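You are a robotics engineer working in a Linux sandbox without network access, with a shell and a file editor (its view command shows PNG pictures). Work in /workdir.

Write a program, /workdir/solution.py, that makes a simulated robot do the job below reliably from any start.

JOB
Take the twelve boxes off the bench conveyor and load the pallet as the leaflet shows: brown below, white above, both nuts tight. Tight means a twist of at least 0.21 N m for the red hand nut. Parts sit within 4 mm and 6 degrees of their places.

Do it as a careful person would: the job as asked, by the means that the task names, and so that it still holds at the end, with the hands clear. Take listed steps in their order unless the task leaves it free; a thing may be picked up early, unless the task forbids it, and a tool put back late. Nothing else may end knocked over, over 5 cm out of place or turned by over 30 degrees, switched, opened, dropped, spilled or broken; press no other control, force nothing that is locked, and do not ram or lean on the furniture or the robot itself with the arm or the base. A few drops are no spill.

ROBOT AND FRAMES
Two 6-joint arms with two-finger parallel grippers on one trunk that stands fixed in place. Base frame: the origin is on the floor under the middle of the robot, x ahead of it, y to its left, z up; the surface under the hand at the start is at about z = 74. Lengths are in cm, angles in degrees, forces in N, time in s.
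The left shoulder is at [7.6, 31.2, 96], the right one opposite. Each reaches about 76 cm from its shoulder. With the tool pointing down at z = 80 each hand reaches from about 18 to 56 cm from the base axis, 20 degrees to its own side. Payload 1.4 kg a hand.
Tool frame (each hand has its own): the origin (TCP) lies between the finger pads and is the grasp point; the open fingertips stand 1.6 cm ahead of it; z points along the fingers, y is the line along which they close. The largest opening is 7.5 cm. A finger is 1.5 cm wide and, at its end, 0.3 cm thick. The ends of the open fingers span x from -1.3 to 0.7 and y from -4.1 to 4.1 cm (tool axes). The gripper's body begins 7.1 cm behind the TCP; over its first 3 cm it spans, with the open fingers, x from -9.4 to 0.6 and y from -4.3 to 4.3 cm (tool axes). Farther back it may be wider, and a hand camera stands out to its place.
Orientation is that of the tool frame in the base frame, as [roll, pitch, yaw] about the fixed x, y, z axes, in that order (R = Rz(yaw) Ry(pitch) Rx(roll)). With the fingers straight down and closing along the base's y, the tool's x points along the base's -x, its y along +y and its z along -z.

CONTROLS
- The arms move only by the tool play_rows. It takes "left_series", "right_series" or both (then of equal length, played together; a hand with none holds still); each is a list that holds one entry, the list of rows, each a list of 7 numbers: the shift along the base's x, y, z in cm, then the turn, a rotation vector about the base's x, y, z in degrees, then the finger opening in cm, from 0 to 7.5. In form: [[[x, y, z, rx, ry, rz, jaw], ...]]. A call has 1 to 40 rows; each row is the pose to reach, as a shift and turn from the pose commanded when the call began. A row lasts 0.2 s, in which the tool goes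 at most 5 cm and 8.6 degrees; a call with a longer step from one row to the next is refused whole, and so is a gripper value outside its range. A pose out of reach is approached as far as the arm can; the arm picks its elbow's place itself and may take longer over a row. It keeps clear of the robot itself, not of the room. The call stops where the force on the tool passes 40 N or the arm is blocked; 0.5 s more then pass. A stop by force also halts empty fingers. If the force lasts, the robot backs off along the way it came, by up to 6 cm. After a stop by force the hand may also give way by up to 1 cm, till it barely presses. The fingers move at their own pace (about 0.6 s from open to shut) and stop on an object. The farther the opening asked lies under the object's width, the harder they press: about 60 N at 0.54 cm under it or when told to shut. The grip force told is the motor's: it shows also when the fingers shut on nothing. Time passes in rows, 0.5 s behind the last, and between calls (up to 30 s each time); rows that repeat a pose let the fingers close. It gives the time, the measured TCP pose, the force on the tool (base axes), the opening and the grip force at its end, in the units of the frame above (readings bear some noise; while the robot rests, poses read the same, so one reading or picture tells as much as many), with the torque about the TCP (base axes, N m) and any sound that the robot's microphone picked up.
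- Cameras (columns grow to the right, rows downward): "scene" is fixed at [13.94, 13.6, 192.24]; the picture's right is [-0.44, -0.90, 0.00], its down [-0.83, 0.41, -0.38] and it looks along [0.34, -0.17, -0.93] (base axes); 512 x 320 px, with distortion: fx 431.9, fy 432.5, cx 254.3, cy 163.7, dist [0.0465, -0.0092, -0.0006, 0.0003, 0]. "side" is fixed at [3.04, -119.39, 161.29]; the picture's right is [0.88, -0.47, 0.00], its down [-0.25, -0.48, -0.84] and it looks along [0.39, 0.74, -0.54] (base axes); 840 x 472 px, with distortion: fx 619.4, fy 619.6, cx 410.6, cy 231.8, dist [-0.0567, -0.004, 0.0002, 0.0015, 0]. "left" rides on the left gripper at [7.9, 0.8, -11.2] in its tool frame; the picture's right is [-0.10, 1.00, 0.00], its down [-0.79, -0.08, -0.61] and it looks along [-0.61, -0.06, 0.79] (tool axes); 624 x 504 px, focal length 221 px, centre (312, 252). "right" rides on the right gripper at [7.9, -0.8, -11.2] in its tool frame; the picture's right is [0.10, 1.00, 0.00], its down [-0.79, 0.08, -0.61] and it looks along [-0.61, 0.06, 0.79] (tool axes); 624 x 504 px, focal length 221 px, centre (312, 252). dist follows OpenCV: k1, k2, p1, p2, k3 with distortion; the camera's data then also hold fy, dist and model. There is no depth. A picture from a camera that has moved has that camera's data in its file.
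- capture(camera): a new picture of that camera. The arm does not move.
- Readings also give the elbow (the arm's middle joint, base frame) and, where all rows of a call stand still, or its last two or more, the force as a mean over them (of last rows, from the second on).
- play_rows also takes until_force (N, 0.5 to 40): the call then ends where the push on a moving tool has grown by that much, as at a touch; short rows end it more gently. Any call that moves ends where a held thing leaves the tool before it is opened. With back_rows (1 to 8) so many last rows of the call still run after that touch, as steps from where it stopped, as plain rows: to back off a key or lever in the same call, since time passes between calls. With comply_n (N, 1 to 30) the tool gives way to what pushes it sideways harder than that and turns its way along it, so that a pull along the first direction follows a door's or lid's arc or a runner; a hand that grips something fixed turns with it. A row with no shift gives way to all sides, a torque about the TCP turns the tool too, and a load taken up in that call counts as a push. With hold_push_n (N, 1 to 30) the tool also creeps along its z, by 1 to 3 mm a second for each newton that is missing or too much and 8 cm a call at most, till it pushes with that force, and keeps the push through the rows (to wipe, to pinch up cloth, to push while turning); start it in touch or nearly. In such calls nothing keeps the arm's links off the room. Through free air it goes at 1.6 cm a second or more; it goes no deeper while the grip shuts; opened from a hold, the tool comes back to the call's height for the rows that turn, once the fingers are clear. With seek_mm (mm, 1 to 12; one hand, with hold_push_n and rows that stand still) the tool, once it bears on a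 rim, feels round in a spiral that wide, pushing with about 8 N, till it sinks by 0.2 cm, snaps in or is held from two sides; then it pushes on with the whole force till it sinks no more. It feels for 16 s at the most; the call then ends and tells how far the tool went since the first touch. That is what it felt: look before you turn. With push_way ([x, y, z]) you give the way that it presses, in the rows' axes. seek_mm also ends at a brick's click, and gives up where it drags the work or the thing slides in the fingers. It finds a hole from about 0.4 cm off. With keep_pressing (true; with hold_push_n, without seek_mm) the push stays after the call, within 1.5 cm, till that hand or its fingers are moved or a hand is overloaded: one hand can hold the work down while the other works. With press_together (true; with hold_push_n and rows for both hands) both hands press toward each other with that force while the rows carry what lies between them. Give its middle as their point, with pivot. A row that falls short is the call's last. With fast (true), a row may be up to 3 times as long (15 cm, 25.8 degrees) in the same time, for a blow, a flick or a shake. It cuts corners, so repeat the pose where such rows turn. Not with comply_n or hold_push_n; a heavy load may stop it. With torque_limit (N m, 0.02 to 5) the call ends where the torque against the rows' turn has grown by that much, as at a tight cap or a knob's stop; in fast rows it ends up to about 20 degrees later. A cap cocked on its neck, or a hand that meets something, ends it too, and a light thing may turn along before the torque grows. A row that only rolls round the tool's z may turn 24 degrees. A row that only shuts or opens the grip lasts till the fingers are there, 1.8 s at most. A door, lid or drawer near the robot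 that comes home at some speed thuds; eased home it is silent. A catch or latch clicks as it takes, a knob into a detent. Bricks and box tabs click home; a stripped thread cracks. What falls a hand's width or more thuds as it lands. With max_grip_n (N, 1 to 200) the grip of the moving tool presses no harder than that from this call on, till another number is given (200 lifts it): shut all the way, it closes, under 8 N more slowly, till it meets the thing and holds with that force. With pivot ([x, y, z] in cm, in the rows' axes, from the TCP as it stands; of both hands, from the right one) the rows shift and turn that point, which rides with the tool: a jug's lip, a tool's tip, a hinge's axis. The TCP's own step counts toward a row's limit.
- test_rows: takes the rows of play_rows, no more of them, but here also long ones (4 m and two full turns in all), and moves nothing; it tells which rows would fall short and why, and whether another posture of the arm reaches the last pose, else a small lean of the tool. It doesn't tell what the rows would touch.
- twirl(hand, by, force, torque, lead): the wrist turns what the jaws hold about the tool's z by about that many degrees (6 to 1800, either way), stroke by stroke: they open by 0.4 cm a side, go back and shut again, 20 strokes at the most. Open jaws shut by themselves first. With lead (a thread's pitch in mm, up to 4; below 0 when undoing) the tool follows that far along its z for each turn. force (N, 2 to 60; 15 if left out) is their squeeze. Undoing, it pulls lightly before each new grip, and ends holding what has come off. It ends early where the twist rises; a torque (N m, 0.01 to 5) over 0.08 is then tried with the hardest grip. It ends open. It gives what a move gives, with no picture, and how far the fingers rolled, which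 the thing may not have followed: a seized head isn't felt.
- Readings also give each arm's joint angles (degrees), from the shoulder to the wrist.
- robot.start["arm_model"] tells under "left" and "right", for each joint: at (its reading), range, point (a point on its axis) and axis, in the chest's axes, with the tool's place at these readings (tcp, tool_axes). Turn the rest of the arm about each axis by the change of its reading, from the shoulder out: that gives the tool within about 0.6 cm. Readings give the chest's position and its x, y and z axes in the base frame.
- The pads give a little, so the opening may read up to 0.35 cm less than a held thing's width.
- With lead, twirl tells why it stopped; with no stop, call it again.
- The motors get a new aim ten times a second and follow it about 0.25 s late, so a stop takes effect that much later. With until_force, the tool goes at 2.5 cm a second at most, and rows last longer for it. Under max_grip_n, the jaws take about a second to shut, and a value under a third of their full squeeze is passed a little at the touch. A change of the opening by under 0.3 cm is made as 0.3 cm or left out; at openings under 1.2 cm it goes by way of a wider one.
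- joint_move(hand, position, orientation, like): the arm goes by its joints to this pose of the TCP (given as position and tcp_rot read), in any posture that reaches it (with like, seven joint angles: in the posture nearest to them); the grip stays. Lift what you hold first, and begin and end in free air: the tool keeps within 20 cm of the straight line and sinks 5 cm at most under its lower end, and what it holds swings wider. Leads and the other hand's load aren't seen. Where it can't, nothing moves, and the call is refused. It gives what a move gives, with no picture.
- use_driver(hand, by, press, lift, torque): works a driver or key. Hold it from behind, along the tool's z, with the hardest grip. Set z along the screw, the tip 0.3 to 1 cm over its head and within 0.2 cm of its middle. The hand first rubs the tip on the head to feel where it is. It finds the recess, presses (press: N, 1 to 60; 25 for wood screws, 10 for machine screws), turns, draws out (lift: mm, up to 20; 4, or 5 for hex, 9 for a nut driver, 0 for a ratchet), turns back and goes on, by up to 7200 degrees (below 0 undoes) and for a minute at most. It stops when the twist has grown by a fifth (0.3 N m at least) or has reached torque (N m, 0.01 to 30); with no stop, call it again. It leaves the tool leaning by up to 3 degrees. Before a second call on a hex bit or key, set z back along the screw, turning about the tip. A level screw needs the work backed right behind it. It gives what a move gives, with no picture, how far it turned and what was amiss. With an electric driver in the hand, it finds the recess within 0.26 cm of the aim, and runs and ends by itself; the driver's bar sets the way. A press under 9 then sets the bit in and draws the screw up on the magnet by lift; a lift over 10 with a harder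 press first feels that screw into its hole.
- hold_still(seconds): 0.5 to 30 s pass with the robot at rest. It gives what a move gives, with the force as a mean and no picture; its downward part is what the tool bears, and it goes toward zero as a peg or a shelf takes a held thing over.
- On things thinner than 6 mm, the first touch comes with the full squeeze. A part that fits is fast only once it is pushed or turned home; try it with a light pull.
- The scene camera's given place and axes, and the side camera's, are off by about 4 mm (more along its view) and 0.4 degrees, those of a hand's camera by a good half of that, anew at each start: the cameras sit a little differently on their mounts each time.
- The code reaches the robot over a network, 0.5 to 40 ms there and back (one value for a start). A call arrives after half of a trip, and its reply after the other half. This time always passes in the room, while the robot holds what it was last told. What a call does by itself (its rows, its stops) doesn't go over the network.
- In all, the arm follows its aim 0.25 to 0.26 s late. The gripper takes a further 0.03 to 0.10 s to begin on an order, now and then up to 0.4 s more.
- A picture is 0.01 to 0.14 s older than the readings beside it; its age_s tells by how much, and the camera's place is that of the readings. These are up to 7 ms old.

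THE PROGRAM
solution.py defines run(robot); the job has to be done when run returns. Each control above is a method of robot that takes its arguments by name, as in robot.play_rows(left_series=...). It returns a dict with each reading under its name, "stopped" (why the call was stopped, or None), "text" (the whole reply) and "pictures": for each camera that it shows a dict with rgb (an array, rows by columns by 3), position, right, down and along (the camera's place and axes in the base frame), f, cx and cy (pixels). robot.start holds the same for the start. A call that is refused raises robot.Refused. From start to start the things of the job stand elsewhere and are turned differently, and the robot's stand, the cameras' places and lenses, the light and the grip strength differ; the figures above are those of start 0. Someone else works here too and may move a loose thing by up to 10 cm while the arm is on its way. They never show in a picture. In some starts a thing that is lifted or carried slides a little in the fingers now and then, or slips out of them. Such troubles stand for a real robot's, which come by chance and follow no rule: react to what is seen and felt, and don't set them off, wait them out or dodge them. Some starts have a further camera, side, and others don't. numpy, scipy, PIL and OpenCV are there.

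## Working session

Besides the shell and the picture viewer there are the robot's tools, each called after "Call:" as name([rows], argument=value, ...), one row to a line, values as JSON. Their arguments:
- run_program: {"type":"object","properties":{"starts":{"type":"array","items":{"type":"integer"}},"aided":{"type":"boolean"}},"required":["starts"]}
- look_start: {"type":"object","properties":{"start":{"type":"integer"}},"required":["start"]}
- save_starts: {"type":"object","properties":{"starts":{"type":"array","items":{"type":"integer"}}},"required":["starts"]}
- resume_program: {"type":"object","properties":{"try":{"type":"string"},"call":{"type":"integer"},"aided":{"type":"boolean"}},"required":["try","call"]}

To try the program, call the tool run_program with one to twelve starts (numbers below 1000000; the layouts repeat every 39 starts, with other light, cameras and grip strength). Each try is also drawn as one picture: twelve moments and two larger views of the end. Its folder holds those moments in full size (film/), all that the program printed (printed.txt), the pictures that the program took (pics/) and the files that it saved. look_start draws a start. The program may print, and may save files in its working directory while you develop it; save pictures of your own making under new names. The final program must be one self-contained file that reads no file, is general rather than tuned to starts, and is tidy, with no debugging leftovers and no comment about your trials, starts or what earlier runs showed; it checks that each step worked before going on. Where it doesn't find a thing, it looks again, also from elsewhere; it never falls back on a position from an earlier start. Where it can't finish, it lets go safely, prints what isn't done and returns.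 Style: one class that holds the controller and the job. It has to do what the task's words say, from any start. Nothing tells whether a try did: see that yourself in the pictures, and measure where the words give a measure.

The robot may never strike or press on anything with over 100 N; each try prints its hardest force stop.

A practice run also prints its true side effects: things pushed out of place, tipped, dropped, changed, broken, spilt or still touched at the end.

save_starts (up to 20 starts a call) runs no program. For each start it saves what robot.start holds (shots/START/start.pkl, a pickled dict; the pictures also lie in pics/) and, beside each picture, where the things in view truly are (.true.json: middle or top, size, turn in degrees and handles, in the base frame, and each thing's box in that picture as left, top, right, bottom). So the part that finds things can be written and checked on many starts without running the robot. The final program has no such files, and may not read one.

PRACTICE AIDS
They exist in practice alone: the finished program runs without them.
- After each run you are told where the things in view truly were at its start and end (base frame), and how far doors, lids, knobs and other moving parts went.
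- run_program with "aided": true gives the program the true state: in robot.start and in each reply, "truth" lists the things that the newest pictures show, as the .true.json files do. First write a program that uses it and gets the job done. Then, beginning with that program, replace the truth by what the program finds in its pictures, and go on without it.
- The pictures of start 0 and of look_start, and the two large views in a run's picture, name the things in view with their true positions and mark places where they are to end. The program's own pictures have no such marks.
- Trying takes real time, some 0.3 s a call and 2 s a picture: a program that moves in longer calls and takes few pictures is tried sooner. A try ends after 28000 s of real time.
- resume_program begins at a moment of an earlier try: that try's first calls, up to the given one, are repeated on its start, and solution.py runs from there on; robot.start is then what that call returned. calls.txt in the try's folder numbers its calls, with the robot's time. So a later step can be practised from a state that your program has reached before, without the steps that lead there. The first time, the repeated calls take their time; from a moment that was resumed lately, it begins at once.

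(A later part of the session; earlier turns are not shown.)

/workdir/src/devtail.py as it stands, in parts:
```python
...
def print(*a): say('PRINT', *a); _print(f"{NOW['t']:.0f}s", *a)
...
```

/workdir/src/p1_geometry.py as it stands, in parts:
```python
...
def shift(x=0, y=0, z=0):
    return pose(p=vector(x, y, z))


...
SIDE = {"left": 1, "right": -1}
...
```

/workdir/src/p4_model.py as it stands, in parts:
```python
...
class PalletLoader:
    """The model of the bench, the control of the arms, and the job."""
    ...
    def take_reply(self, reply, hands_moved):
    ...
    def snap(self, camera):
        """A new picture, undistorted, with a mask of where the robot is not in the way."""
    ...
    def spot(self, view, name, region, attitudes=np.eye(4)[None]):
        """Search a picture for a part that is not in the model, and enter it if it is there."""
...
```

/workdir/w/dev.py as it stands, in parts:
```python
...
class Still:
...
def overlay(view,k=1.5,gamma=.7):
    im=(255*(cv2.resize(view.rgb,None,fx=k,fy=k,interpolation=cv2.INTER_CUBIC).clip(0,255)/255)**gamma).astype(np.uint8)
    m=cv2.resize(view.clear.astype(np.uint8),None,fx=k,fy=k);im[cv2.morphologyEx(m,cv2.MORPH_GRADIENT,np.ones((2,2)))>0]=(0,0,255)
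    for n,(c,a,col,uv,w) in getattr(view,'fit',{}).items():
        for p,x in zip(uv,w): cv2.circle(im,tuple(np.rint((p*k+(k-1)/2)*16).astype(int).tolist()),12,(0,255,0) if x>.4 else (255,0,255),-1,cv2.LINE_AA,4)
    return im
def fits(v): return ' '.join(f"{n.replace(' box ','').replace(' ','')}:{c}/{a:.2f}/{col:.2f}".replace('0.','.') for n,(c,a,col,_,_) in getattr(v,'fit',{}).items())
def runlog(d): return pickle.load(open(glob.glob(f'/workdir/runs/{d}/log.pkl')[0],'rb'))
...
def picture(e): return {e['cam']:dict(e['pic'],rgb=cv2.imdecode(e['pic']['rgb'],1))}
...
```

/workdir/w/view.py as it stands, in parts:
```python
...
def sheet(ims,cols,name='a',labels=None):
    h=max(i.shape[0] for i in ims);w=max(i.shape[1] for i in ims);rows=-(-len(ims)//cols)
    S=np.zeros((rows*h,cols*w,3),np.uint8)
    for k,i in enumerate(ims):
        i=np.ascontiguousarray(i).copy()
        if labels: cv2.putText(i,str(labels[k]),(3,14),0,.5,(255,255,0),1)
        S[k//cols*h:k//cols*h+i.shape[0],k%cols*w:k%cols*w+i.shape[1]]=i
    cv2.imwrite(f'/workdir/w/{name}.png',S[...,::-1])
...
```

```bash
cd /workdir && sed -n 1,65p src/p4_model.py; cat src/p5_move.py
```

```text
# ------------------------------------------------------------------------------------- controller

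BOXES = [f"{colour} box {k}" for colour in ("brown", "white") for k in range(1, 7)]
POSTS, NUTS = [f"post {k}" for k in range(1, 5)], ["nut 1", "nut 2"]
# Standard deviations of a pose: shift along, and turn about, the axes of what it rests on.
FOUND = (0.6, 0.6, 0.03, 0.15, 0.15, 4)
SET_DOWN = (0.3, 0.3, 0.1, 1.5, 1.5, 3)
JOSTLED = (0.1, 0.1, 0, 0, 0, 0.4)
IN_GRIP = (0.25, 0.06, 0.25, 0.6, 2.5, 0.6)
SLID = (0.4, 0.02, 0.4, 0.3, 5, 0.5)
STRAYED = (0.8, 0.8, 0.3, 4, 4, 7)

HOVER = 3.6    # how far above a grip the hand stops to look
DETOUR = 12    # the cost of an extra move, in the units of strain
PINCH = 0.8    # the fingers' ends hold a part about this far ahead of the TCP
TILTS = np.arange(-56, 33, 8)    # of the tool about its closing line; below 0 the camera is underneath
GRIP_FORCE = {"brown": 30, "white": 30, "post": 40, "nut": 40, "plate": 200, "lid": 200, "pallet": 200}
CUBE_TURNS = pose(Rotation.create_group("O").as_matrix().round())


def kind_of(name):
    return name.split()[0]


def backed(tools, distance):
    """Tool poses drawn upward without a step along the closing line."""
    up = (0, 0, 1) - tools[..., :3, 1] * tools[..., 2, 1, None]
    return pose(p=distance * up / norm(up, axis=-1, keepdims=True)) @ tools


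def pitched(tools, angle):
    """Tool poses leant along the closing line, about the fingertips."""
    tips = tools @ shift(z=FINGER[0][0])
    turn = angle * np.cross(tools[..., :3, 1], (0, 0, 1))
    return moved(tips, np.concatenate([0 * turn, turn], -1)) @ shift(z=-FINGER[0][0])


def symmetries(kind):
    """The turns after which a part fills the same place."""
    turns = spin(z=np.arange(0, 360, {"post": 90, "nut": 15}.get(kind, 180)))
    if kind in ("post", "nut"):
        return np.vstack([turns, shift(z=SIZE[kind][2]) @ spin(x=180) @ turns])
    return turns


class PalletLoader:
    """The model of the bench, the control of the arms, and the job."""

    def __init__(self, robot):
        self.robot = robot
        self.random = np.random.default_rng(0)
        self.parts = []                     # things whose place is known
        self.parent, self.local = {}, {}    # every frame's pose in its parent frame
        self.error = {}                     # joint errors: constant, from gravity, and from play
        self.slot, self.covariance = {}, np.zeros((0, 0))
        self.joints, self.reading, self.opening = {}, {}, {}
        self.done = {}                      # parts on the pallet, with their seats
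        for hand in SIDE:
            self.put(hand + " base", np.eye(4), (1, 1, 0.6, 0.7, 0.7, 0.7))
            self.parent[hand] = hand + " base"
            for source, spread in (("offset", (0.5, 0.7, 0.7, 3, 3, 3)), ("sag", (0, 0.5, 0.7, 2, 1, 0)), ("play", 0)):
                self.error[hand, source] = np.zeros(6)
                self.doubt((hand, source), spread)
        self.take_reply(robot.start, SIDE)
        self.command, self.jaw = dict(self.reading), dict.fromkeys(SIDE, FULL_OPENING)
    # ---- moving

    def reach_for(self, hand, tools):
        """True joint angles for true tool poses, and the strain of those postures."""
        joints = backward(hand, inverse(self.world(hand + " base")) @ tools)
        return joints, np.maximum(strain(joints), strain(joints - self.error[hand, "offset"]))

    def tool_at(self, hand, joints):
        return self.world(hand + " base") @ forward(hand, joints)

    def arm_spheres(self, hand, joints, opening):
        base, spheres = self.world(hand + " base"), gripper_spheres(hand, opening)
        tool, links = arm_links(hand, joints)
        middles = np.concatenate([carry(base @ tool, spheres[:, :3]), carry(base, links)], -2)
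        return middles, np.r_[spheres[:, 3], np.full(links.shape[-2], 4.2)]

    def gaps(self, hand, joints, opening, solids):
        """Clearance of the arm, and of what it holds, in each posture."""
        gaps, name = clearance(*self.arm_spheres(hand, joints, opening), solids), self.load(hand)
        if name:
            hull = carry(self.tool_at(hand, joints) @ self.local[name], hull_points(kind_of(name)))
            gaps = np.minimum(gaps, clearance(hull, 0, solids))
        return gaps

    def route(self, hand, goal, opening):
        """Postures on a short and roomy way to a tool pose, and the clearance at each."""
        def length(a, b):
            return norm((a - b) * (0.9, 0.8, 0.6, 0.4, 0.3, 0.22), axis=-1)

        def toll(gap):
            return 1 + 60 * np.exp(-gap.clip(-2) / 0.7)

        solids = self.solids(without=[hand])
        end, effort = self.reach_for(hand, goal)
        if np.isinf(effort):
            raise RuntimeError(f"a pose is out of the {hand} arm's reach")
        ends = np.array([self.posture(hand), end])
        for count in (40, 200):
            # Waypoints: above each end, and with the arm raised somewhere between them.
            rise = self.random.uniform(1.3, 4.2, (count, 1, 1)) ** 2
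            away = rise * self.random.normal((0, 0, 1), (0.3, 0.3, 0), (count, 2, 3))
            away[:3] = vector(0, 0, [[3], [7], [12]])
            above, _ = self.reach_for(hand, pose(p=away) @ self.tool_at(hand, ends))
            between = ends[0] + self.random.uniform(-0.2, 1.2, (count, 1)).clip(0, 1) * (ends[1] - ends[0])
            between += self.random.uniform((-6, -40, -20, -20, -8, -8), (6, 0, 25, 10, 8, 8), (count, 6))
            nodes = np.vstack([above.reshape(-1, 6), between])
            nodes = np.vstack([ends, nodes[np.isfinite(strain(nodes - self.error[hand, "offset"]))]])
            room = self.gaps(hand, nodes, opening, solids)
            tolls, stretches = toll(room), {}
            cost = length(nodes[:, None], nodes) * (1.2 + (tolls[:, None] + tolls) / 6) + tolls[:, None] + tolls
            cost[0, 1] = 1e-3
            while True:    # stretches are only examined once they lie on the cheapest way
                previous, way = dijkstra(cost, indices=0, return_predecessors=True)[1], [1]
                while way[0]:
                    way.insert(0, previous[way[0]])
                legs = list(zip(way, way[1:]))
                if all(leg in stretches for leg in legs):
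                    break
                for a, b in set(legs) - set(stretches):
                    path = np.linspace(nodes[a], nodes[b], int(length(nodes[a], nodes[b]) / 1.3) + 3)
                    stretches[a, b] = np.c_[path, self.gaps(hand, path, opening, solids)][1:]
                    cost[a, b] = 4 + length(nodes[a], nodes[b]) * toll(stretches[a, b][:, 6]).mean()
            path = np.vstack([np.r_[ends[0], room[0]]] + [stretches[leg] for leg in legs])
            if path[:, 6].min() > min(room[0], room[1], 0.8) - 0.3:
                return path[:, :6], path[:, 6]
        raise RuntimeError(f"the {hand} arm has no clear way")

    def play(self, hand, postures, jaw=None, hold=0, **options):
        """Take the arm through true postures, a row each, allowing for joint errors and friction."""
        if jaw is not None:
            self.jaw[hand] = min(jaw, FULL_OPENING)
        postures = np.reshape(postures, (-1, 6))
        lead = FRICTION_LAG * np.tanh(np.diff(postures, axis=0, prepend=[self.posture(hand)]) / 0.2)
        rows = [self.command[hand]]
        for aim in forward(hand, postures - self.joint_error(hand, postures) + self.trim[hand] + lead):
            step = difference(rows[-1], aim)
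            count = int(max(norm(step[:3]) / 4.9, norm(step[3:]) / 8.4)) + 1
            rows += list(moved(rows[-1], np.linspace(0, step, count + 1)[1:]))
        rows = np.array(rows[1:] + rows[-1:] * hold)
        for chunk in np.array_split(rows, (len(rows) + 39) // 40):
            series = np.c_[difference(self.command[hand], chunk), np.full(len(chunk), self.jaw[hand])]
            reply = self.robot.play_rows(**{hand + "_series": [series.tolist()]}, **options)
            self.take_reply(reply, [hand])
            self.command[hand] = self.reading[hand] if reply["stopped"] else chunk[-1]
            if reply["stopped"]:
                raise RuntimeError(f"the {hand} arm was stopped: {reply['stopped']}")
        return reply

    def retrim(self, hand, wanted):
        """Learn from where the free arm has come to rest; small misses are mostly chance."""
        miss = (wanted - self.posture(hand)).clip(-3, 3)
        self.trim[hand] = (self.trim[hand] + miss * (0.3 + 0.6 * np.abs(miss).clip(0, 1))).clip(-5, 5)

    def travel(self, hand, goal, jaw=None):
        """Go to a tool pose round whatever is in the way; slowly where there is little room."""
        path, gaps = self.route(hand, goal, max(self.opening[hand], jaw or 0))
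        tools = forward(hand, path)
        steps = difference(tools[:-1], tools[1:])
        steps = np.maximum(norm(steps[:, :3], axis=1), 0.56 * norm(steps[:, 3:], axis=1)) + 1e-6
        done = np.cumsum(steps) - steps / 2
        speed = np.minimum((1 + 0.8 * gaps[1:]).clip(1, 4.5), np.sqrt(0.5 + 2.5 * np.minimum(done, steps.sum() - done)))
        clock = np.r_[0, np.cumsum(steps / speed)]
        ticks = np.linspace(0, clock[-1], int(clock[-1]) + 2)[1:]
        self.play(hand, np.column_stack([np.interp(ticks, clock, joint) for joint in path.T]), jaw, hold=1)
        self.retrim(hand, path[-1])

    def glide(self, hand, *goals, pace=1.0, free=True, **options):
        """Go through tool poses in straight lines, pace cm a row; free means that nothing is touched."""
        tools = [self.world(hand)]
        for goal in goals:
            step = difference(tools[-1], goal)
            count = int(max(norm(step[:3]), 0.2 * norm(step[3:])) / pace) + 1
            tools += list(moved(tools[-1], np.linspace(0, step, count + 1)[1:]))
        path, _ = self.reach_for(hand, np.array(tools[1:]))
        if np.isnan(path).any():
            raise RuntimeError(f"a pose is out of the {hand} arm's reach")
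        self.play(hand, path, **options)
        if free:
            self.retrim(hand, path[-1])

    def settle(self, hand, goal, tolerance, pace=1.0):
        """Glide to a tool pose and correct until the hand is that close to it."""
        for _ in range(5):
            self.glide(hand, goal, pace=pace)
            if norm(difference(self.world(hand), goal)[:3] * (1, 1, 0.6)) < tolerance:
                break

    def park(self, hand):
        """Put an arm beside the trunk. A move by joints makes its commanded pose known again."""
        rest = np.array([92 * SIDE[hand], -15, 100, 75, 0, 0])
        if np.abs(self.posture(hand) - rest).max() > 10:
            self.travel(hand, self.tool_at(hand, rest))
            angles = Rotation.from_matrix(self.command[hand][:3, :3]).as_euler("xyz", degrees=True)
            self.take_reply(self.robot.joint_move(hand=hand, position=self.command[hand][:3, 3].tolist(),
                                                  orientation=angles.tolist()), [hand])
            self.trim[hand] = np.zeros(6)

    def peer_at(self, hand, point, distance=27):
        """Bring a hand's camera over a point, from a side that the arm finds easy, and take a picture."""
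        self.park(OTHER[hand])
        bearing = heading(point - SHOULDER[hand]) + self.random.uniform(-70, 70, 300)
        slant = self.random.uniform(20, 60, 300)
        eyes = pose(p=point) @ spin(z=bearing) @ spin(y=-slant) @ shift(z=distance)
        tools = eyes @ spin(y=CAMERA_SLANT) @ DOWN @ pose(p=-CAMERA_PLACE)
        joints, cost = self.reach_for(hand, tools)
        usable = np.flatnonzero(np.isfinite(cost))
        if len(usable):
            usable = usable[self.gaps(hand, joints[usable], FULL_OPENING, self.solids(without=[hand])) > 4]
        if not len(usable):
            raise RuntimeError(f"the {hand} camera cannot be brought there")
        self.travel(hand, tools[usable[(cost + slant / 15)[usable].argmin()]], FULL_OPENING)
        return self.snap(hand)
```

```bash
cd /workdir && cat src/p6_plan.py src/p7_hands.py src/p9_job.py src/devtail.py src/x1.py
```

```text
    # ---- planning grips

    def grips(self, name):
        """Ways to grip a part as it lies: tool poses in its frame, with their widths and costs."""
        kind, T, options = kind_of(name), self.world(name), {}
        size = np.array(HANDLE.get(kind, SIZE[kind]))
        floor = SOLIDS[kind][0][5] if kind in HANDLE else 0
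        upright = (T @ CUBE_TURNS)[:, 2, 2]
        for frame in CUBE_TURNS[upright > upright.max() - 1e-6]:
            length, width, height = size @ np.abs(frame[:3, :3])
            if width > (2 if kind in HANDLE else 6):
                continue
            for yaw, along, tilt, depth in product(range(0, 90, 15 if kind == "nut" else 90),
                                                   (0, -1.2, 1.2, -2.4, 2.4, -3.5, 3.5), TILTS, (0.9, 1.7)):
                lowest = floor + 0.3 + 0.82 * np.cos(np.radians(tilt)) + 0.78 * abs(np.sin(np.radians(tilt)))
                level = max(height - depth, lowest)
                if abs(along) <= max(0, length / 2 - 1.5):
                    cost = (tilt / 25) ** 2 + (along / (0.8 if kind in HANDLE else 1.8)) ** 2 + 3 * (1.7 - depth)
                    options[frame.tobytes(), yaw, along, tilt, level] = (
                        frame, yaw, along, level - height / 2, tilt, width, cost)
        frame, yaw, along, level, tilt, width, cost = map(np.array, zip(*options.values()))
        pinch = shift(z=size[2] / 2) @ frame @ spin(z=yaw) @ shift(along, 0, level)
        return Record(tools=pinch @ spin(y=tilt) @ DOWN @ shift(z=-PINCH), width=width, cost=cost)

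    def stances(self, hand, tools, raised, width, solids):
        """Cost of working at each tool pose, coming from the raised one, and the best opening there."""
        joints, effort = self.reach_for(hand, np.stack([tools, raised]))
        cost, opening = np.full(len(tools), np.inf), np.zeros(len(tools))
        for size, slack in product(np.unique(width), (0.6, 1.3, 2.2)):
            k = np.flatnonzero(np.isfinite(effort.sum(0)) & (width == size))
            if len(k) and size + slack <= FULL_OPENING:
                gap = clearance(*self.arm_spheres(hand, joints[:, k], size + slack), solids).min(0)
                total = effort[:, k].mean(0) + 12 * np.exp(-gap / 0.3) + 8 * np.exp(-slack / 0.6)
                better = (total < cost[k]) & (gap > 0)
                cost[k[better]], opening[k[better]] = total[better], size + slack
        return cost, opening

    def pick_costs(self, hand, name, grips, T, without=()):
        """For each grip: the cost of taking the part from the pose T, and the best pitch and opening.

        A pitched tool reaches farther; the part rights itself between the fingers as they close.
        """
        kind, rows = kind_of(name), []
        solids = self.solids([name, *without], [(kind, T)] if kind in HANDLE else [])
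        for pitch in (0, -7, 7, -14, 14, -20, 20, -26, 26, -32, 32)[:11 if name in BOXES or kind in HANDLE else 3]:
            raise_by = 1.6 * abs(np.radians(pitch)) * (kind in HANDLE)
            tools = shift(z=raise_by) @ pitched(T @ grips.tools, pitch)
            width = grips.width + abs(np.radians(pitch)) * (2.5 if kind in HANDLE else 3.7)
            cost, opening = self.stances(hand, tools, backed(tools, HOVER), width, solids)
            rows.append((cost + (pitch / 7) ** 2 + 2 * (pitch != 0), opening, inverse(T) @ tools))
        cost, opening, approach = map(np.array, zip(*rows))
        best = cost.argmin(0), np.arange(cost.shape[1])
        return cost[best] + grips.cost, approach[best], opening[best]

    def place_costs(self, hand, name, grips, seat):
        """For each grip: the cost of putting the part in a seat, and the best turn of it and opening."""
        turns, extra = symmetries(kind_of(name)), 0
        if name in BOXES:    # it may go in leaning a little, lower edge first
            lean = np.repeat((0, -4, 4, -8, 8, -12, 12), len(turns))
            turns = shift(z=np.radians(np.abs(lean)) * BOX[1] / 2) @ spin(x=lean) @ np.tile(turns, (7, 1, 1))
            extra = (np.abs(lean) + (lean / 3) ** 2)[:, None]
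        tools = (self.world(seat.parent) @ seat.local @ turns[:, None] @ grips.tools).reshape(-1, 4, 4)
        cost, opening = self.stances(hand, tools, shift(z=seat.entry + 1.5) @ tools,
                                     np.tile(grips.width, len(turns)), self.solids([name]))
        cost = cost.reshape(len(turns), -1) + extra
        best = cost.argmin(0), np.arange(cost.shape[1])
        return cost[best], turns[best[0]], opening.reshape(cost.shape)[best]

    def best_move(self, name, seat, T=None, without=()):
        """The easiest way for one hand to take a part (from the pose T, if given) to a seat."""
        grips, moves = self.grips(name), []
        for hand in SIDE:
            cost, approach, opening = self.pick_costs(hand, name, grips, self.world(name) if T is None else T, without)
            k = np.flatnonzero(np.isfinite(cost))
            if seat and len(k):
                cost[k] += self.place_costs(hand, name, Record(tools=grips.tools[k], width=grips.width[k]), seat)[0]
            k = cost.argmin()
            moves.append(Record(cost=cost[k], hand=hand, name=name, seat=seat, grip=grips.tools[k],
                                width=grips.width[k], approach=approach[k], opening=opening[k]))
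        return min(moves, key=lambda move: move.cost)

    def free_spots(self, name, keep_clear=()):
        """Poses on the bench or the belt where a part could be set down as it is turned now."""
        kind, attitude = kind_of(name), pose(levelled(self.world(name))[:3, :3])
        hull = hull_points(kind)
        attitude = spin(z=-heading(attitude[:3, int(abs(attitude[2, 0]) > 0.5)])) @ attitude
        points = carry(attitude, hull)
        attitude = shift(*-points.mean(0)[:2], -points[:, 2].min()) @ attitude
        x, y, yaw = self.random.uniform(-0.5, 0.5, (3, 4000)) * np.c_[[*BENCH_SIZE, 360]]
        lanes = shift(*np.meshgrid(np.arange(-16.5, 10, 1.5), (-6.1, 6.1)), BELT).reshape(-1, 4, 4) @ spin(z=90)
        spots = np.vstack([self.world("bench") @ shift(x, y) @ spin(z=yaw), self.world("conveyor") @ lanes]) @ attitude
        points = carry(spots, hull)
        on_bench = (np.abs(carry(inverse(self.world("bench")), points)[..., :2]) < np.array(BENCH_SIZE) / 2 - 1.5)
        spots, points = spots[on_bench.all((1, 2))], points[on_bench.all((1, 2))]
        free = clearance(points + (0, 0, 1.2), 0, self.solids([name])) > 0.8
        return spots[free & (clearance(points, 0, self.solids([name, "bench", "conveyor"], keep_clear)) > 1.5)]

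    def move_aside(self, name, seat=None, keep_clear=()):
        """The easiest move of a part to a free spot, from which it can go on to the seat."""
        grips, spots = self.grips(name), self.free_spots(name, keep_clear)
        coming, going = [], []
        for hand in SIDE:
            effort = self.reach_for(hand, shift(z=HOVER) @ spots[:, None] @ grips.tools)[1]
            coming.append((effort + self.pick_costs(hand, name, grips, self.world(name))[0]).min(1))
            going.append((effort + grips.cost + (self.place_costs(hand, name, grips, seat)[0] if seat else 0)).min(1))
        bound, best = np.min(coming, 0) + np.min(going, 0), Record(cost=np.inf)
        for _ in range(10):
            k = bound.argmin()
            if bound[k] + 2 >= best.cost:
                break
            move = self.best_move(name, Record(parent=None, local=spots[k], entry=0))
            if move.cost < best.cost:
                move.cost += self.best_move(name, seat, spots[k]).cost
                best = min(best, move, key=lambda option: option.cost)
            bound[norm(spots[:, :3, 3] - spots[k, :3, 3], axis=1) < 1.4] = np.inf
        return best

    def next_move(self, names, seat):
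        """What to do next to get one of these parts into a seat: go there, go halfway, or make room."""
        def cheapest(moves):
            return min(moves, key=lambda move: move.cost)

        best = cheapest([self.best_move(name, seat) for name in names])
        if best.cost < DETOUR + 10:
            return best
        pick = cheapest([self.best_move(name, None) for name in names])
        if pick.cost + DETOUR < best.cost:
            relay = self.move_aside(pick.name, seat)
            relay.cost += DETOUR
            best = cheapest([best, relay])
        loose = [other for other in self.parts if other in BOXES + POSTS + NUTS and self.parent[other] is None]
        for name, other in product(names, loose):
            T = self.world(name)
            if other != name and pick.cost > DETOUR and norm(self.world(other)[:3, 3] - T[:3, 3]) < 14:
                if self.best_move(name, None, without=[other]).cost + DETOUR / 2 < pick.cost:
                    around = [(kind_of(name), shift(x) @ T) for x in (-9, -6, -3, 0)]
                    clearing = self.move_aside(other, keep_clear=around)
                    if np.isfinite(clearing.cost):
                        return clearing
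        if np.isinf(best.cost):
            raise RuntimeError(f"no arm can bring {names[0]} to its place")
        return best

    # ---- finding things

    def sought(self, name):
        """The region in which a part is searched for."""
        if name == "rack":
            return shift(40), 70, 140
        if name in BOXES and name not in self.local:
            return self.world("conveyor"), *BELT_SIZE
        return self.world("bench"), *BENCH_SIZE

    def find(self, names):
        """Find parts in the scene picture, or else with the hands' cameras from several places."""
        for hand in SIDE:
            self.park(hand)
        view = self.snap("scene")
        for name in names:
            if not self.spot(view, name, self.sought(name)):
                print("not in the scene picture:", name)

    def calibrate(self, hand, points):
        """Learn an arm's errors from pictures of the parts around some points."""
        for point in points:
            for _ in range(4):
                view = self.peer_at(hand, point)
                before = dict(self.local), dict(self.error), self.covariance.copy()
                verdicts = list(self.track(view).values())
                if sum(verdicts) > max(1, 0.7 * len(verdicts)):
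                    break
                self.local, self.error, self.covariance = before

    def confirm(self, hand, *names):
        """Look with a hand's camera, and make sure that these parts are where the model has them."""
        view = self.snap(hand)
        verdicts = self.track(view)
        for _ in range(2):
            missing = [name for name in names if verdicts.get(name) is False]
            say('  look', {n: np.round(view.fit[n][:3], 2).tolist() for n in names if n in getattr(view, 'fit', {})}, 'bad', [n for n in verdicts if not verdicts[n]])  # DEV
            if not missing:
                return verdicts
            for name in missing:
                self.doubt(name, SLID if self.parent[name] == hand else STRAYED)
            verdicts = self.track(view)
        if any(verdicts.get(name) is False for name in names):
            raise RuntimeError(f"{missing[0]} is not where it was")
        return verdicts

    # ---- picking and placing

    def close_on(self, hand, name, width):
        """Shut the fingers, and make sure that they have met something."""
        self.glide(hand, self.world(hand), jaw=0, hold=2, free=False, max_grip_n=GRIP_FORCE[kind_of(name)])
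        say('  closed', self.opening[hand])  # DEV
        if self.opening[hand] < width - 0.6:
            raise RuntimeError(f"the fingers missed {name}")

    def let_go(self, hand, opening):
        """Ease off, open the fingers and draw them clear."""
        self.glide(hand, self.world(hand), free=False)
        self.trim[hand] = self.trim[hand].clip(-0.3, 0.3)
        self.glide(hand, self.world(hand), jaw=opening, hold=1, free=False)
        name = self.load(hand)
        if name:
            self.put(name, self.world(name), SET_DOWN)
        self.glide(hand, backed(self.world(hand), HOVER), pace=1.2, hold=1)

    def pick(self, move):
        hand, name = move.hand, move.name
        self.park(OTHER[hand])
        for _ in range(3):
            above = backed(self.world(name) @ move.approach, HOVER)
            self.travel(hand, above, move.opening)
            self.doubt(name, JOSTLED)
            self.confirm(hand, name)
            target = self.world(name) @ move.approach
            if norm(difference(above, backed(target, HOVER)) * (1, 1, 1, 0.15, 0.15, 0.15)) < 1:
                break
        self.glide(hand, backed(target, HOVER - 0.5), target)
        say('  at grip', difference(target, self.world(hand)))  # DEV
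        if norm(difference(target, self.world(hand))[:3]) > 0.3:
            self.glide(hand, target)
        self.close_on(hand, name, move.width)
        as_it_stood = inverse(self.world(hand)) @ self.world(name)
        # Closing squares the part with the fingers and centres it between them.
        miss = difference(np.eye(4), inverse(target) @ self.world(hand)) * (1, 0, 1, 0, 1, 0)
        self.put(name, self.world(hand) @ inverse(move.grip @ moved(np.eye(4), miss)), IN_GRIP, hand)
        self.glide(hand, backed(target, HOVER), hold=1)
        if self.opening[hand] > move.width + 0.3:
            self.put(name, self.world(hand) @ as_it_stood, STRAYED, hand)
        was = self.local[name]  # DEV
        self.confirm(hand, name)
        say('  lifted', self.opening[hand], 'in hand', difference(was, self.local[name]), 'trim', self.trim[hand])  # DEV

    def place(self, hand, name, seat):
        held = Record(tools=inverse(self.local[name])[None], width=np.array([self.opening[hand]]))
        (cost,), (turn,), (opening,) = self.place_costs(hand, name, held, seat)
        if np.isinf(cost):
            raise RuntimeError(f"{name} cannot be placed as it is held")
        say('  place', cost, difference(np.eye(4), turn), opening)  # DEV

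        def aim(height, x=0, y=0):
            return shift(x, y, height) @ self.world(seat.parent) @ seat.local @ turn @ inverse(self.local[name])

        def offset():
            return difference(self.world(seat.parent) @ seat.local @ turn, self.world(name))

        self.travel(hand, aim(seat.entry + 1.5))
        for attempt in range(12):
            self.doubt(name, np.array(SLID) / 2)
            was = self.local[name]  # DEV
            self.confirm(hand, name, *filter(None, [seat.parent]))
            say('  hover', offset(), 'slid', difference(was, self.local[name]))  # DEV
            if seat.entry:
                self.settle(hand, aim(seat.entry + 0.6), 0.25 if name in BOXES else 0.15)
                say('  settled', offset())  # DEV
            self.glide(hand, aim(seat.entry - 1), pace=0.5, free=False)
            say('  down', offset())  # DEV
            if offset()[2] > max(0.15, seat.entry - 0.4) and seat.entry:
                angles = np.arange(14) + self.random.uniform(0, 7)
                radii = np.r_[np.linspace(0.15, 0.5, 13), 0]
                self.glide(hand, *aim(seat.entry - 1, radii * np.cos(angles), radii * np.sin(angles)), free=False)
                say('  wiggled', offset())  # DEV
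            if offset()[2] < max(0.15, seat.entry - 0.4) or not seat.entry:
                break
            self.glide(hand, aim(seat.entry + 0.8), hold=1)
            self.doubt(seat.parent, JOSTLED)
        else:
            raise RuntimeError(f"{name} does not go in")
        if seat.entry > 1:
            self.glide(hand, aim(-1), free=False)
            say('  home', offset())  # DEV
        self.let_go(hand, opening)
        if seat.parent:
            self.doubt(seat.parent, JOSTLED)
        self.put(name, self.world(seat.parent) @ seat.local @ pose(levelled(turn)[:3, :3], (0, 0, turn[2, 3] * (turn[2, 2] < 0))), SET_DOWN, seat.parent)
        self.confirm(hand, name)

    def sits(self, name, seat):
        """Whether a part is seen to be in a seat."""
        places = self.world(seat.parent) @ seat.local @ symmetries(kind_of(name))
        off = difference(places, self.world(name))
        off = off[norm(off[:, 3:], axis=1).argmin()]
        say('  sits', name, off) if norm(off[:3]) < 3 else None  # DEV
        return norm(off[:2]) < 0.33 and abs(off[2]) < 0.22 and norm(off[3:5 if name in NUTS else 6]) < 4.5

    def fill(self, seat, names):
        """Bring one of these parts into a seat on the pallet."""
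        for _ in range(6):
            move = self.next_move([name for name in names if name not in self.done], seat)
            say('MOVE', move.hand, move.name, self.world(move.name)[:2, 3], '->', move.seat.parent, move.seat.local[:2, 3], 'cost', move.cost, 'grip', move.grip[:3, 3], move.grip[:3, 2], 'pitch', norm(difference(move.grip, move.approach)[3:]), 'open', move.opening)  # DEV
            self.pick(move)
            self.place(move.hand, move.name, move.seat)
            if self.sits(move.name, seat):
                self.done[move.name] = seat
                return
        raise RuntimeError(f"{kind_of(names[0])} does not get into its place")

    # ---- the job

    def survey(self):
        """Find everything on the bench, and calibrate the arms on it."""
        self.put("bench", shift(50, 0, BENCH_TOP + ROD_TOP + 1), 0.1)    # until then, stay above all of it
        for hand in SIDE:
            self.park(hand)
        self.parts.remove("bench")
        self.find(["rack", "pallet", "plate", "lid"] + NUTS + BOXES)
        self.calibrate("left", carry(self.world("conveyor"), np.array([(0, -6, 8), (-8, -12, 8)])))
        self.calibrate("right", carry(self.world("rack"), np.array([(10, -18, 3), (10, 0, 5)])))

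    def seats(self):
        """The steps of the leaflet in order: seats on the pallet, each with the parts that fit it."""
        def seat(place, height, entry):
            return Record(parent="pallet", local=shift(*place, height), entry=entry)

        T = self.world("pallet")
        pockets, sockets, rods = (sorted(places, key=lambda p: -(T[:2, :2] @ p) @ (1, 0.1))
                                  for places in (POCKETS, SOCKETS, RODS))
        return ([(seat(p, DECK, POCKET_DEPTH), BOXES[:6]) for p in pockets]
                + [(seat((0, 0), PLATE_LEVEL, ROD_TOP - PLATE_LEVEL), ["plate"])]
                + [(seat(p, PLATE_LEVEL + SIZE["plate"][2], POCKET_DEPTH), BOXES[6:]) for p in pockets]
                + [(seat(p, DECK, SOCKET_DEPTH), POSTS) for p in sockets]
                + [(seat((0, 0), LID_LEVEL, ROD_TOP - LID_LEVEL), ["lid"])]
                + [(seat(p, LID_LEVEL + SIZE["lid"][2], ROD_TOP - LID_LEVEL - SIZE["lid"][2]), NUTS) for p in rods])


import pickle as _pk, time as _time, copy as _copy, traceback as _tb
np.set_printoptions(precision=2, suppress=True, linewidth=200)
LOG, TXT, NOW = [], [], dict(t=0, n=0, reply=None)
def say(*a): TXT.append(f"{NOW['t']:.0f} #{NOW['n']} " + ' '.join(str(np.round(x, 2)) if isinstance(x, (float, np.ndarray)) else str(x) for x in a))
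_print = print
def print(*a): say('PRINT', *a); _print(f"{NOW['t']:.0f}s", *a)
class Spy:
    def __init__(s, robot): s.r, s.start, s.Refused = robot, robot.start, robot.Refused; NOW['reply'] = robot.start; NOW['t'] = robot.start.get('time', 0)
    def __getattr__(s, name):
        def call(**kw):
            r = getattr(s.r, name)(**kw); NOW['n'] += 1
            if name == 'capture':
                st = {k: _copy.deepcopy(v) for k, v in vars(s.owner).items() if k != 'robot'}
                p = dict(r['pictures'][kw['camera']]); p['rgb'] = cv2.imencode('.png', p['rgb'][:340])[1]
                LOG.append(dict(kind='pic', cam=kw['camera'], pic=p, state=st, truth=r.get('truth'), t=NOW['t'], n=NOW['n']))
            else:
                NOW['t'], NOW['reply'] = r['time'], r
                LOG.append(dict(kind='move', name=name, kw=kw, reply={k: v for k, v in r.items() if k != 'pictures'}, t=NOW['t'], n=NOW['n']))
                extra = [l for l in r['text'].split('\n') if not l.startswith(('time', 'left_', 'right_', 'chest')) and 'joints allow' not in l]
                if extra: say('ROBOT', extra)
            return r
        return call
def dev_run(robot, job):
    spy = Spy(robot); L = spy.owner = PalletLoader(spy); t0 = _time.time()
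    try: job(L)
    except Exception: print(_tb.format_exc()[-900:])
    _print('wall', round(_time.time() - t0), 'cpu', round(_time.process_time()))
    open('log.txt', 'w').write('\n'.join(TXT) + '\n'); _pk.dump(LOG, open('log.pkl', 'wb'))
def job(L):
    L.put('bench', shift(50, 0, 90), 0.1)
    for h in SIDE: L.park(h)
    L.parts.remove('bench'); L.snap('scene')
    po = max([t['centre'] for t in LOG[-1]['truth'] if 'post' in t['name']], key=lambda c: c[1]); x, y = po[0], po[1] - 7.8
    L.put('bench', shift(50, 0, 88), 0.1)
    for h, p in (('right', (x + 10, y - 5, 80)), ('right', (x + 10, y - 30, 80)), ('left', (x + 14, y + 27, 84)), ('left', (x + 10, y + 8, 82))):
        try: L.peer_at(h, np.array(p), 32)
        except RuntimeError as e: print(e)
def run(robot): dev_run(robot, job)
```

```bash
cd /workdir; cat w/dev.py w/mock.py w/t4.py w/view.py
```

```text
import sys,glob,pickle,time,json,types
import numpy as np,cv2
np.set_printoptions(precision=2,suppress=True,linewidth=200)
from view import sheet,zoom,pics,load
S=types.ModuleType('sol')
open('/tmp/sol_all.py','w').write(''.join(open(f).read() for f in sorted(glob.glob('/workdir/src/p[0-9]*.py'))))
exec(compile(open('/tmp/sol_all.py').read(),'/tmp/sol_all.py','exec'),S.__dict__)
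globals().update({k:v for k,v in S.__dict__.items() if not k.startswith('__')})
class Still:
    class Refused(Exception): pass
    def __init__(s,start): s.start=start;s.pics=start.get('pictures')
    def capture(s,camera): return dict(pictures=s.pics)
def truth(s): return list({(t['name'],tuple(t['centre'])):t for f in glob.glob(f'/workdir/shots/{s}/pics/000_*.true.json') for t in json.load(open(f))['things']}.values())
def overlay(view,k=1.5,gamma=.7):
    im=(255*(cv2.resize(view.rgb,None,fx=k,fy=k,interpolation=cv2.INTER_CUBIC).clip(0,255)/255)**gamma).astype(np.uint8)
    m=cv2.resize(view.clear.astype(np.uint8),None,fx=k,fy=k);im[cv2.morphologyEx(m,cv2.MORPH_GRADIENT,np.ones((2,2)))>0]=(0,0,255)
    for n,(c,a,col,uv,w) in getattr(view,'fit',{}).items():
        for p,x in zip(uv,w): cv2.circle(im,tuple(np.rint((p*k+(k-1)/2)*16).astype(int).tolist()),12,(0,255,0) if x>.4 else (255,0,255),-1,cv2.LINE_AA,4)
    return im
def fits(v): return ' '.join(f"{n.replace(' box ','').replace(' ','')}:{c}/{a:.2f}/{col:.2f}".replace('0.','.') for n,(c,a,col,_,_) in getattr(v,'fit',{}).items())
def runlog(d): return pickle.load(open(glob.glob(f'/workdir/runs/{d}/log.pkl')[0],'rb'))
def shots(d): return [e for e in runlog(d) if e['kind']=='pic']
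def picture(e): return {e['cam']:dict(e['pic'],rgb=cv2.imdecode(e['pic']['rgb'],1))}
def restore(e):
    import copy
    L=PalletLoader.__new__(PalletLoader);L.__dict__.update(copy.deepcopy(e['state']));L.robot=Still(dict(pictures=picture(e)));return L
from dev import *
class Mock:
    class Refused(Exception): pass
    def __init__(s,start):
        s.start=start;s.T={h:pose(Rotation.from_euler('xyz',start[h+'_tcp_rot'],degrees=True).as_matrix(),start[h+'_position']) for h in SIDE};s.o={h:7.5 for h in SIDE};s.t=0;s.calls=0;s.width=lambda h:0
    def reply(s):
        r=dict(stopped=None,time=s.t,text='');s.calls+=1
        for h in SIDE: r|={h+'_position':s.T[h][:3,3],h+'_tcp_rot':Rotation.from_matrix(s.T[h][:3,:3]).as_euler('xyz',degrees=True),h+'_opening':s.o[h],h+'_torque':[0,0,0],h+'_wrist_force':[0,0,0],h+'_joint angles':[0]*7}
        return r
    def play_rows(s,**kw):
        for h in SIDE:
            if h+'_series' in kw:
                R=np.array(kw[h+'_series'][0]);P=np.concatenate([s.T[h][None],moved(s.T[h],R[:,:6])]);d=difference(P[:-1],P[1:])
                assert len(R)<=40 and norm(d[:,:3],axis=1).max()<=5 and norm(d[:,3:],axis=1).max()<=8.6
                s.T[h]=P[-1];s.o[h]=R[-1,6] or s.width(h);s.t+=.2*len(R)+.5
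        return s.reply()
    def joint_move(s,**kw): s.t+=1;return s.reply()
    def capture(s,camera): return dict(pictures=s.start['pictures'],truth=s.truth)
if __name__=='__main__':
    g={};exec(open('/workdir/solution.py').read(),g);import os;os.chdir('/tmp')
    for s in map(int,sys.argv[1:]):
        m=Mock(pickle.load(open(f'/workdir/shots/{s}/start.pkl','rb')));m.truth=truth(s);g['run'](m);print(s,m.t,m.calls)
from dev import *
ims=[];stats={}
for d in sys.argv[1:]:
    log=runlog('010_start'+d);L=PalletLoader(Still(log[0]['reply']))
    for e in log:
        if e['kind']=='move': L.take_reply(e['reply'],SIDE);continue
        L.robot.pics=picture(e);v=L.snap(e['cam']);t=time.time();out=[]
        if e['cam']=='scene':
            for n in ['rack','pallet','plate','lid']+NUTS+BOXES:
                if n!='rack' and 'rack' not in L.parts: break
                reg=(shift(40,0),70,120) if n=='rack' else (L.world('conveyor'),*BELT_SIZE) if n in BOXES else (L.world('bench'),*BENCH_SIZE)
                r=L.spot(v,n,reg);out.append(f"{n[:2]}{'' if r else '!'}{v.scores[0]:.2f}".replace('0.','.'))
        elif L.parts: out=[n+str(np.array(v.fit[n][:3])) for n,x in L.track(v).items() if not x]
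        print(d,e['cam'],' '.join(out),round(time.time()-t,1));ims.append(overlay(v,1))
for k in sorted(stats):
    a=np.array(stats[k]);ch=(a+20)/(a+20).sum(1,keepdims=True)
    if 0: print(*k,len(a),np.median(a,0).round(),'sd',(100*ch.std(0)).round(1),'br',np.percentile(a.sum(1)/np.median(a.sum(1)),[5,95]))
sheet(ims[:12],3)
import pickle,cv2,numpy as np,glob
def load(run):
    f=glob.glob(f'/workdir/runs/{run:03d}_*/**/log.pkl',recursive=True)[0]
    return pickle.load(open(f,'rb'))
def pics(run): return [e for e in load(run) if e['kind']=='pic']
def sheet(ims,cols,name='a',labels=None):
    h=max(i.shape[0] for i in ims);w=max(i.shape[1] for i in ims);rows=-(-len(ims)//cols)
    S=np.zeros((rows*h,cols*w,3),np.uint8)
    for k,i in enumerate(ims):
        i=np.ascontiguousarray(i).copy()
        if labels: cv2.putText(i,str(labels[k]),(3,14),0,.5,(255,255,0),1)
        S[k//cols*h:k//cols*h+i.shape[0],k%cols*w:k%cols*w+i.shape[1]]=i
    cv2.imwrite(f'/workdir/w/{name}.png',S[...,::-1])
def zoom(im,box,k,gamma=1):
    x0,y0,x1,y1=box;c=cv2.resize(im[y0:y1,x0:x1],None,fx=k,fy=k,interpolation=cv2.INTER_CUBIC)
    return (255*(c/255.)**gamma).astype(np.uint8)
```

View /workdir/start0/pics/000_side.png

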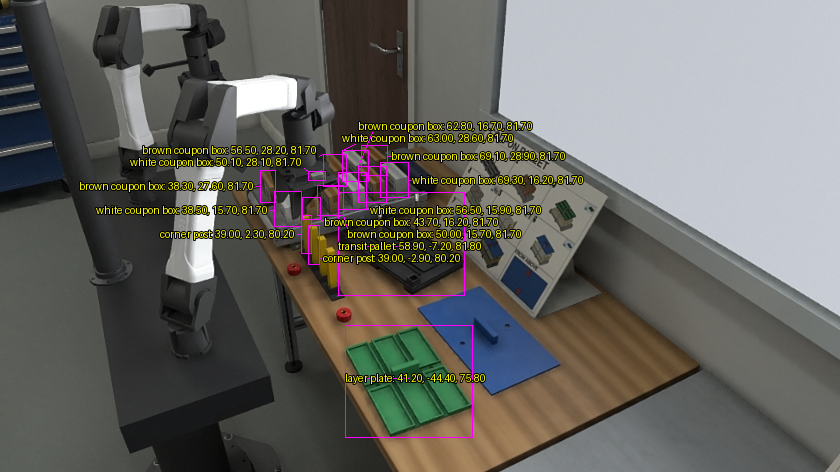

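```bash
cd /workdir/w && python t4.py 14 20 34 36 42 2>&1 | tail -40
```

```text
14 scene ra.57 pa.93 pl.96 li.98 nu.50 nu.44 br.92 br.91 br.91 br.90 br.90 br.86 wh.96 wh.95 wh.93 wh.93 wh.92 wh.88 5.7
14 right  0.5
14 right  0.3
14 left conveyor[527.     0.19   0.92] 0.6
14 left  0.3
20 scene ra.63 pa.88 pl!.31 li.98 nu.88 nu!.19 br.85 br.84 br.80 br.79 br.75 br.74 wh.89 wh.85 wh.84 wh.80 wh.77 wh.72 5.3
20 right  0.4
20 right  0.1
20 left  0.4
20 left  0.3
34 scene ra!.51 0.5
34 right  0.0
34 right  0.0
34 left  0.0
34 left  0.0
36 scene ra.53 pa.94 pl.87 li.98 nu.71 nu.46 br.93 br.92 br.90 br.86 br.85 br.83 wh.97 wh.93 wh.90 wh.89 wh.89 wh.89 5.9
36 right plate[1148.      0.36    0.97] 0.5
36 right  0.2
36 left brown box 6[133.     0.18   0.83] white box 6[105.     0.31   0.97] brown box 5[98.    0.24  0.91] brown box 2[63.    0.29  0.59] white box 2[43.    0.19  0.92] brown box 3[42.    0.32  0.75] white box 3[39.    0.28  0.92] 0.4
42 scene ra!.64 0.6
42 right  0.0
42 right  0.0
42 left  0.0
42 left  0.0
```

```bash
cd /workdir/w && cat > t7.py <<'E'
from dev import *
ims=[]
for d in sys.argv[1:]:
    log=runlog('010_start'+d);L=PalletLoader(Still(log[0]['reply']))
    for e in log:
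        if e['kind']=='move': L.take_reply(e['reply'],SIDE);continue
        L.robot.pics=picture(e);v=L.snap(e['cam'])
        r=L.spot(v,'rack',(shift(40,0),70,120));print(d,r,v.scores,fits(v));ims.append(overlay(v,2));break
sheet(ims,2)
E
python t7.py 34 42 20 14
```

```text
34 False [0.51 0.5  0.47] conveyor:310/.12/.46 rack:61/.56/.00 post1:6/.78/.94 post2:6/.78/.94 post3:6/.75/.95 post4:6/.00/.39
42 False [0.64 0.64 0.47] conveyor:385/.13/.29 rack:59/.40/.00 post1:6/.78/.99 post2:6/.79/.98 post3:6/.02/.55 post4:6/.03/.52
20 True [0.63 0.63 0.54] conveyor:476/.25/.61 rack:90/.74/.98 post2:13/.76/.97 post3:13/.75/.96 post4:13/.76/.95 post1:13/.72/.97
14 True [0.57 0.57 0.52] conveyor:389/.40/.64 rack:45/.76/.94 post4:8/.73/.97 post3:7/.75/.94 post2:6/.77/.97 post1:6/.77/.97
```

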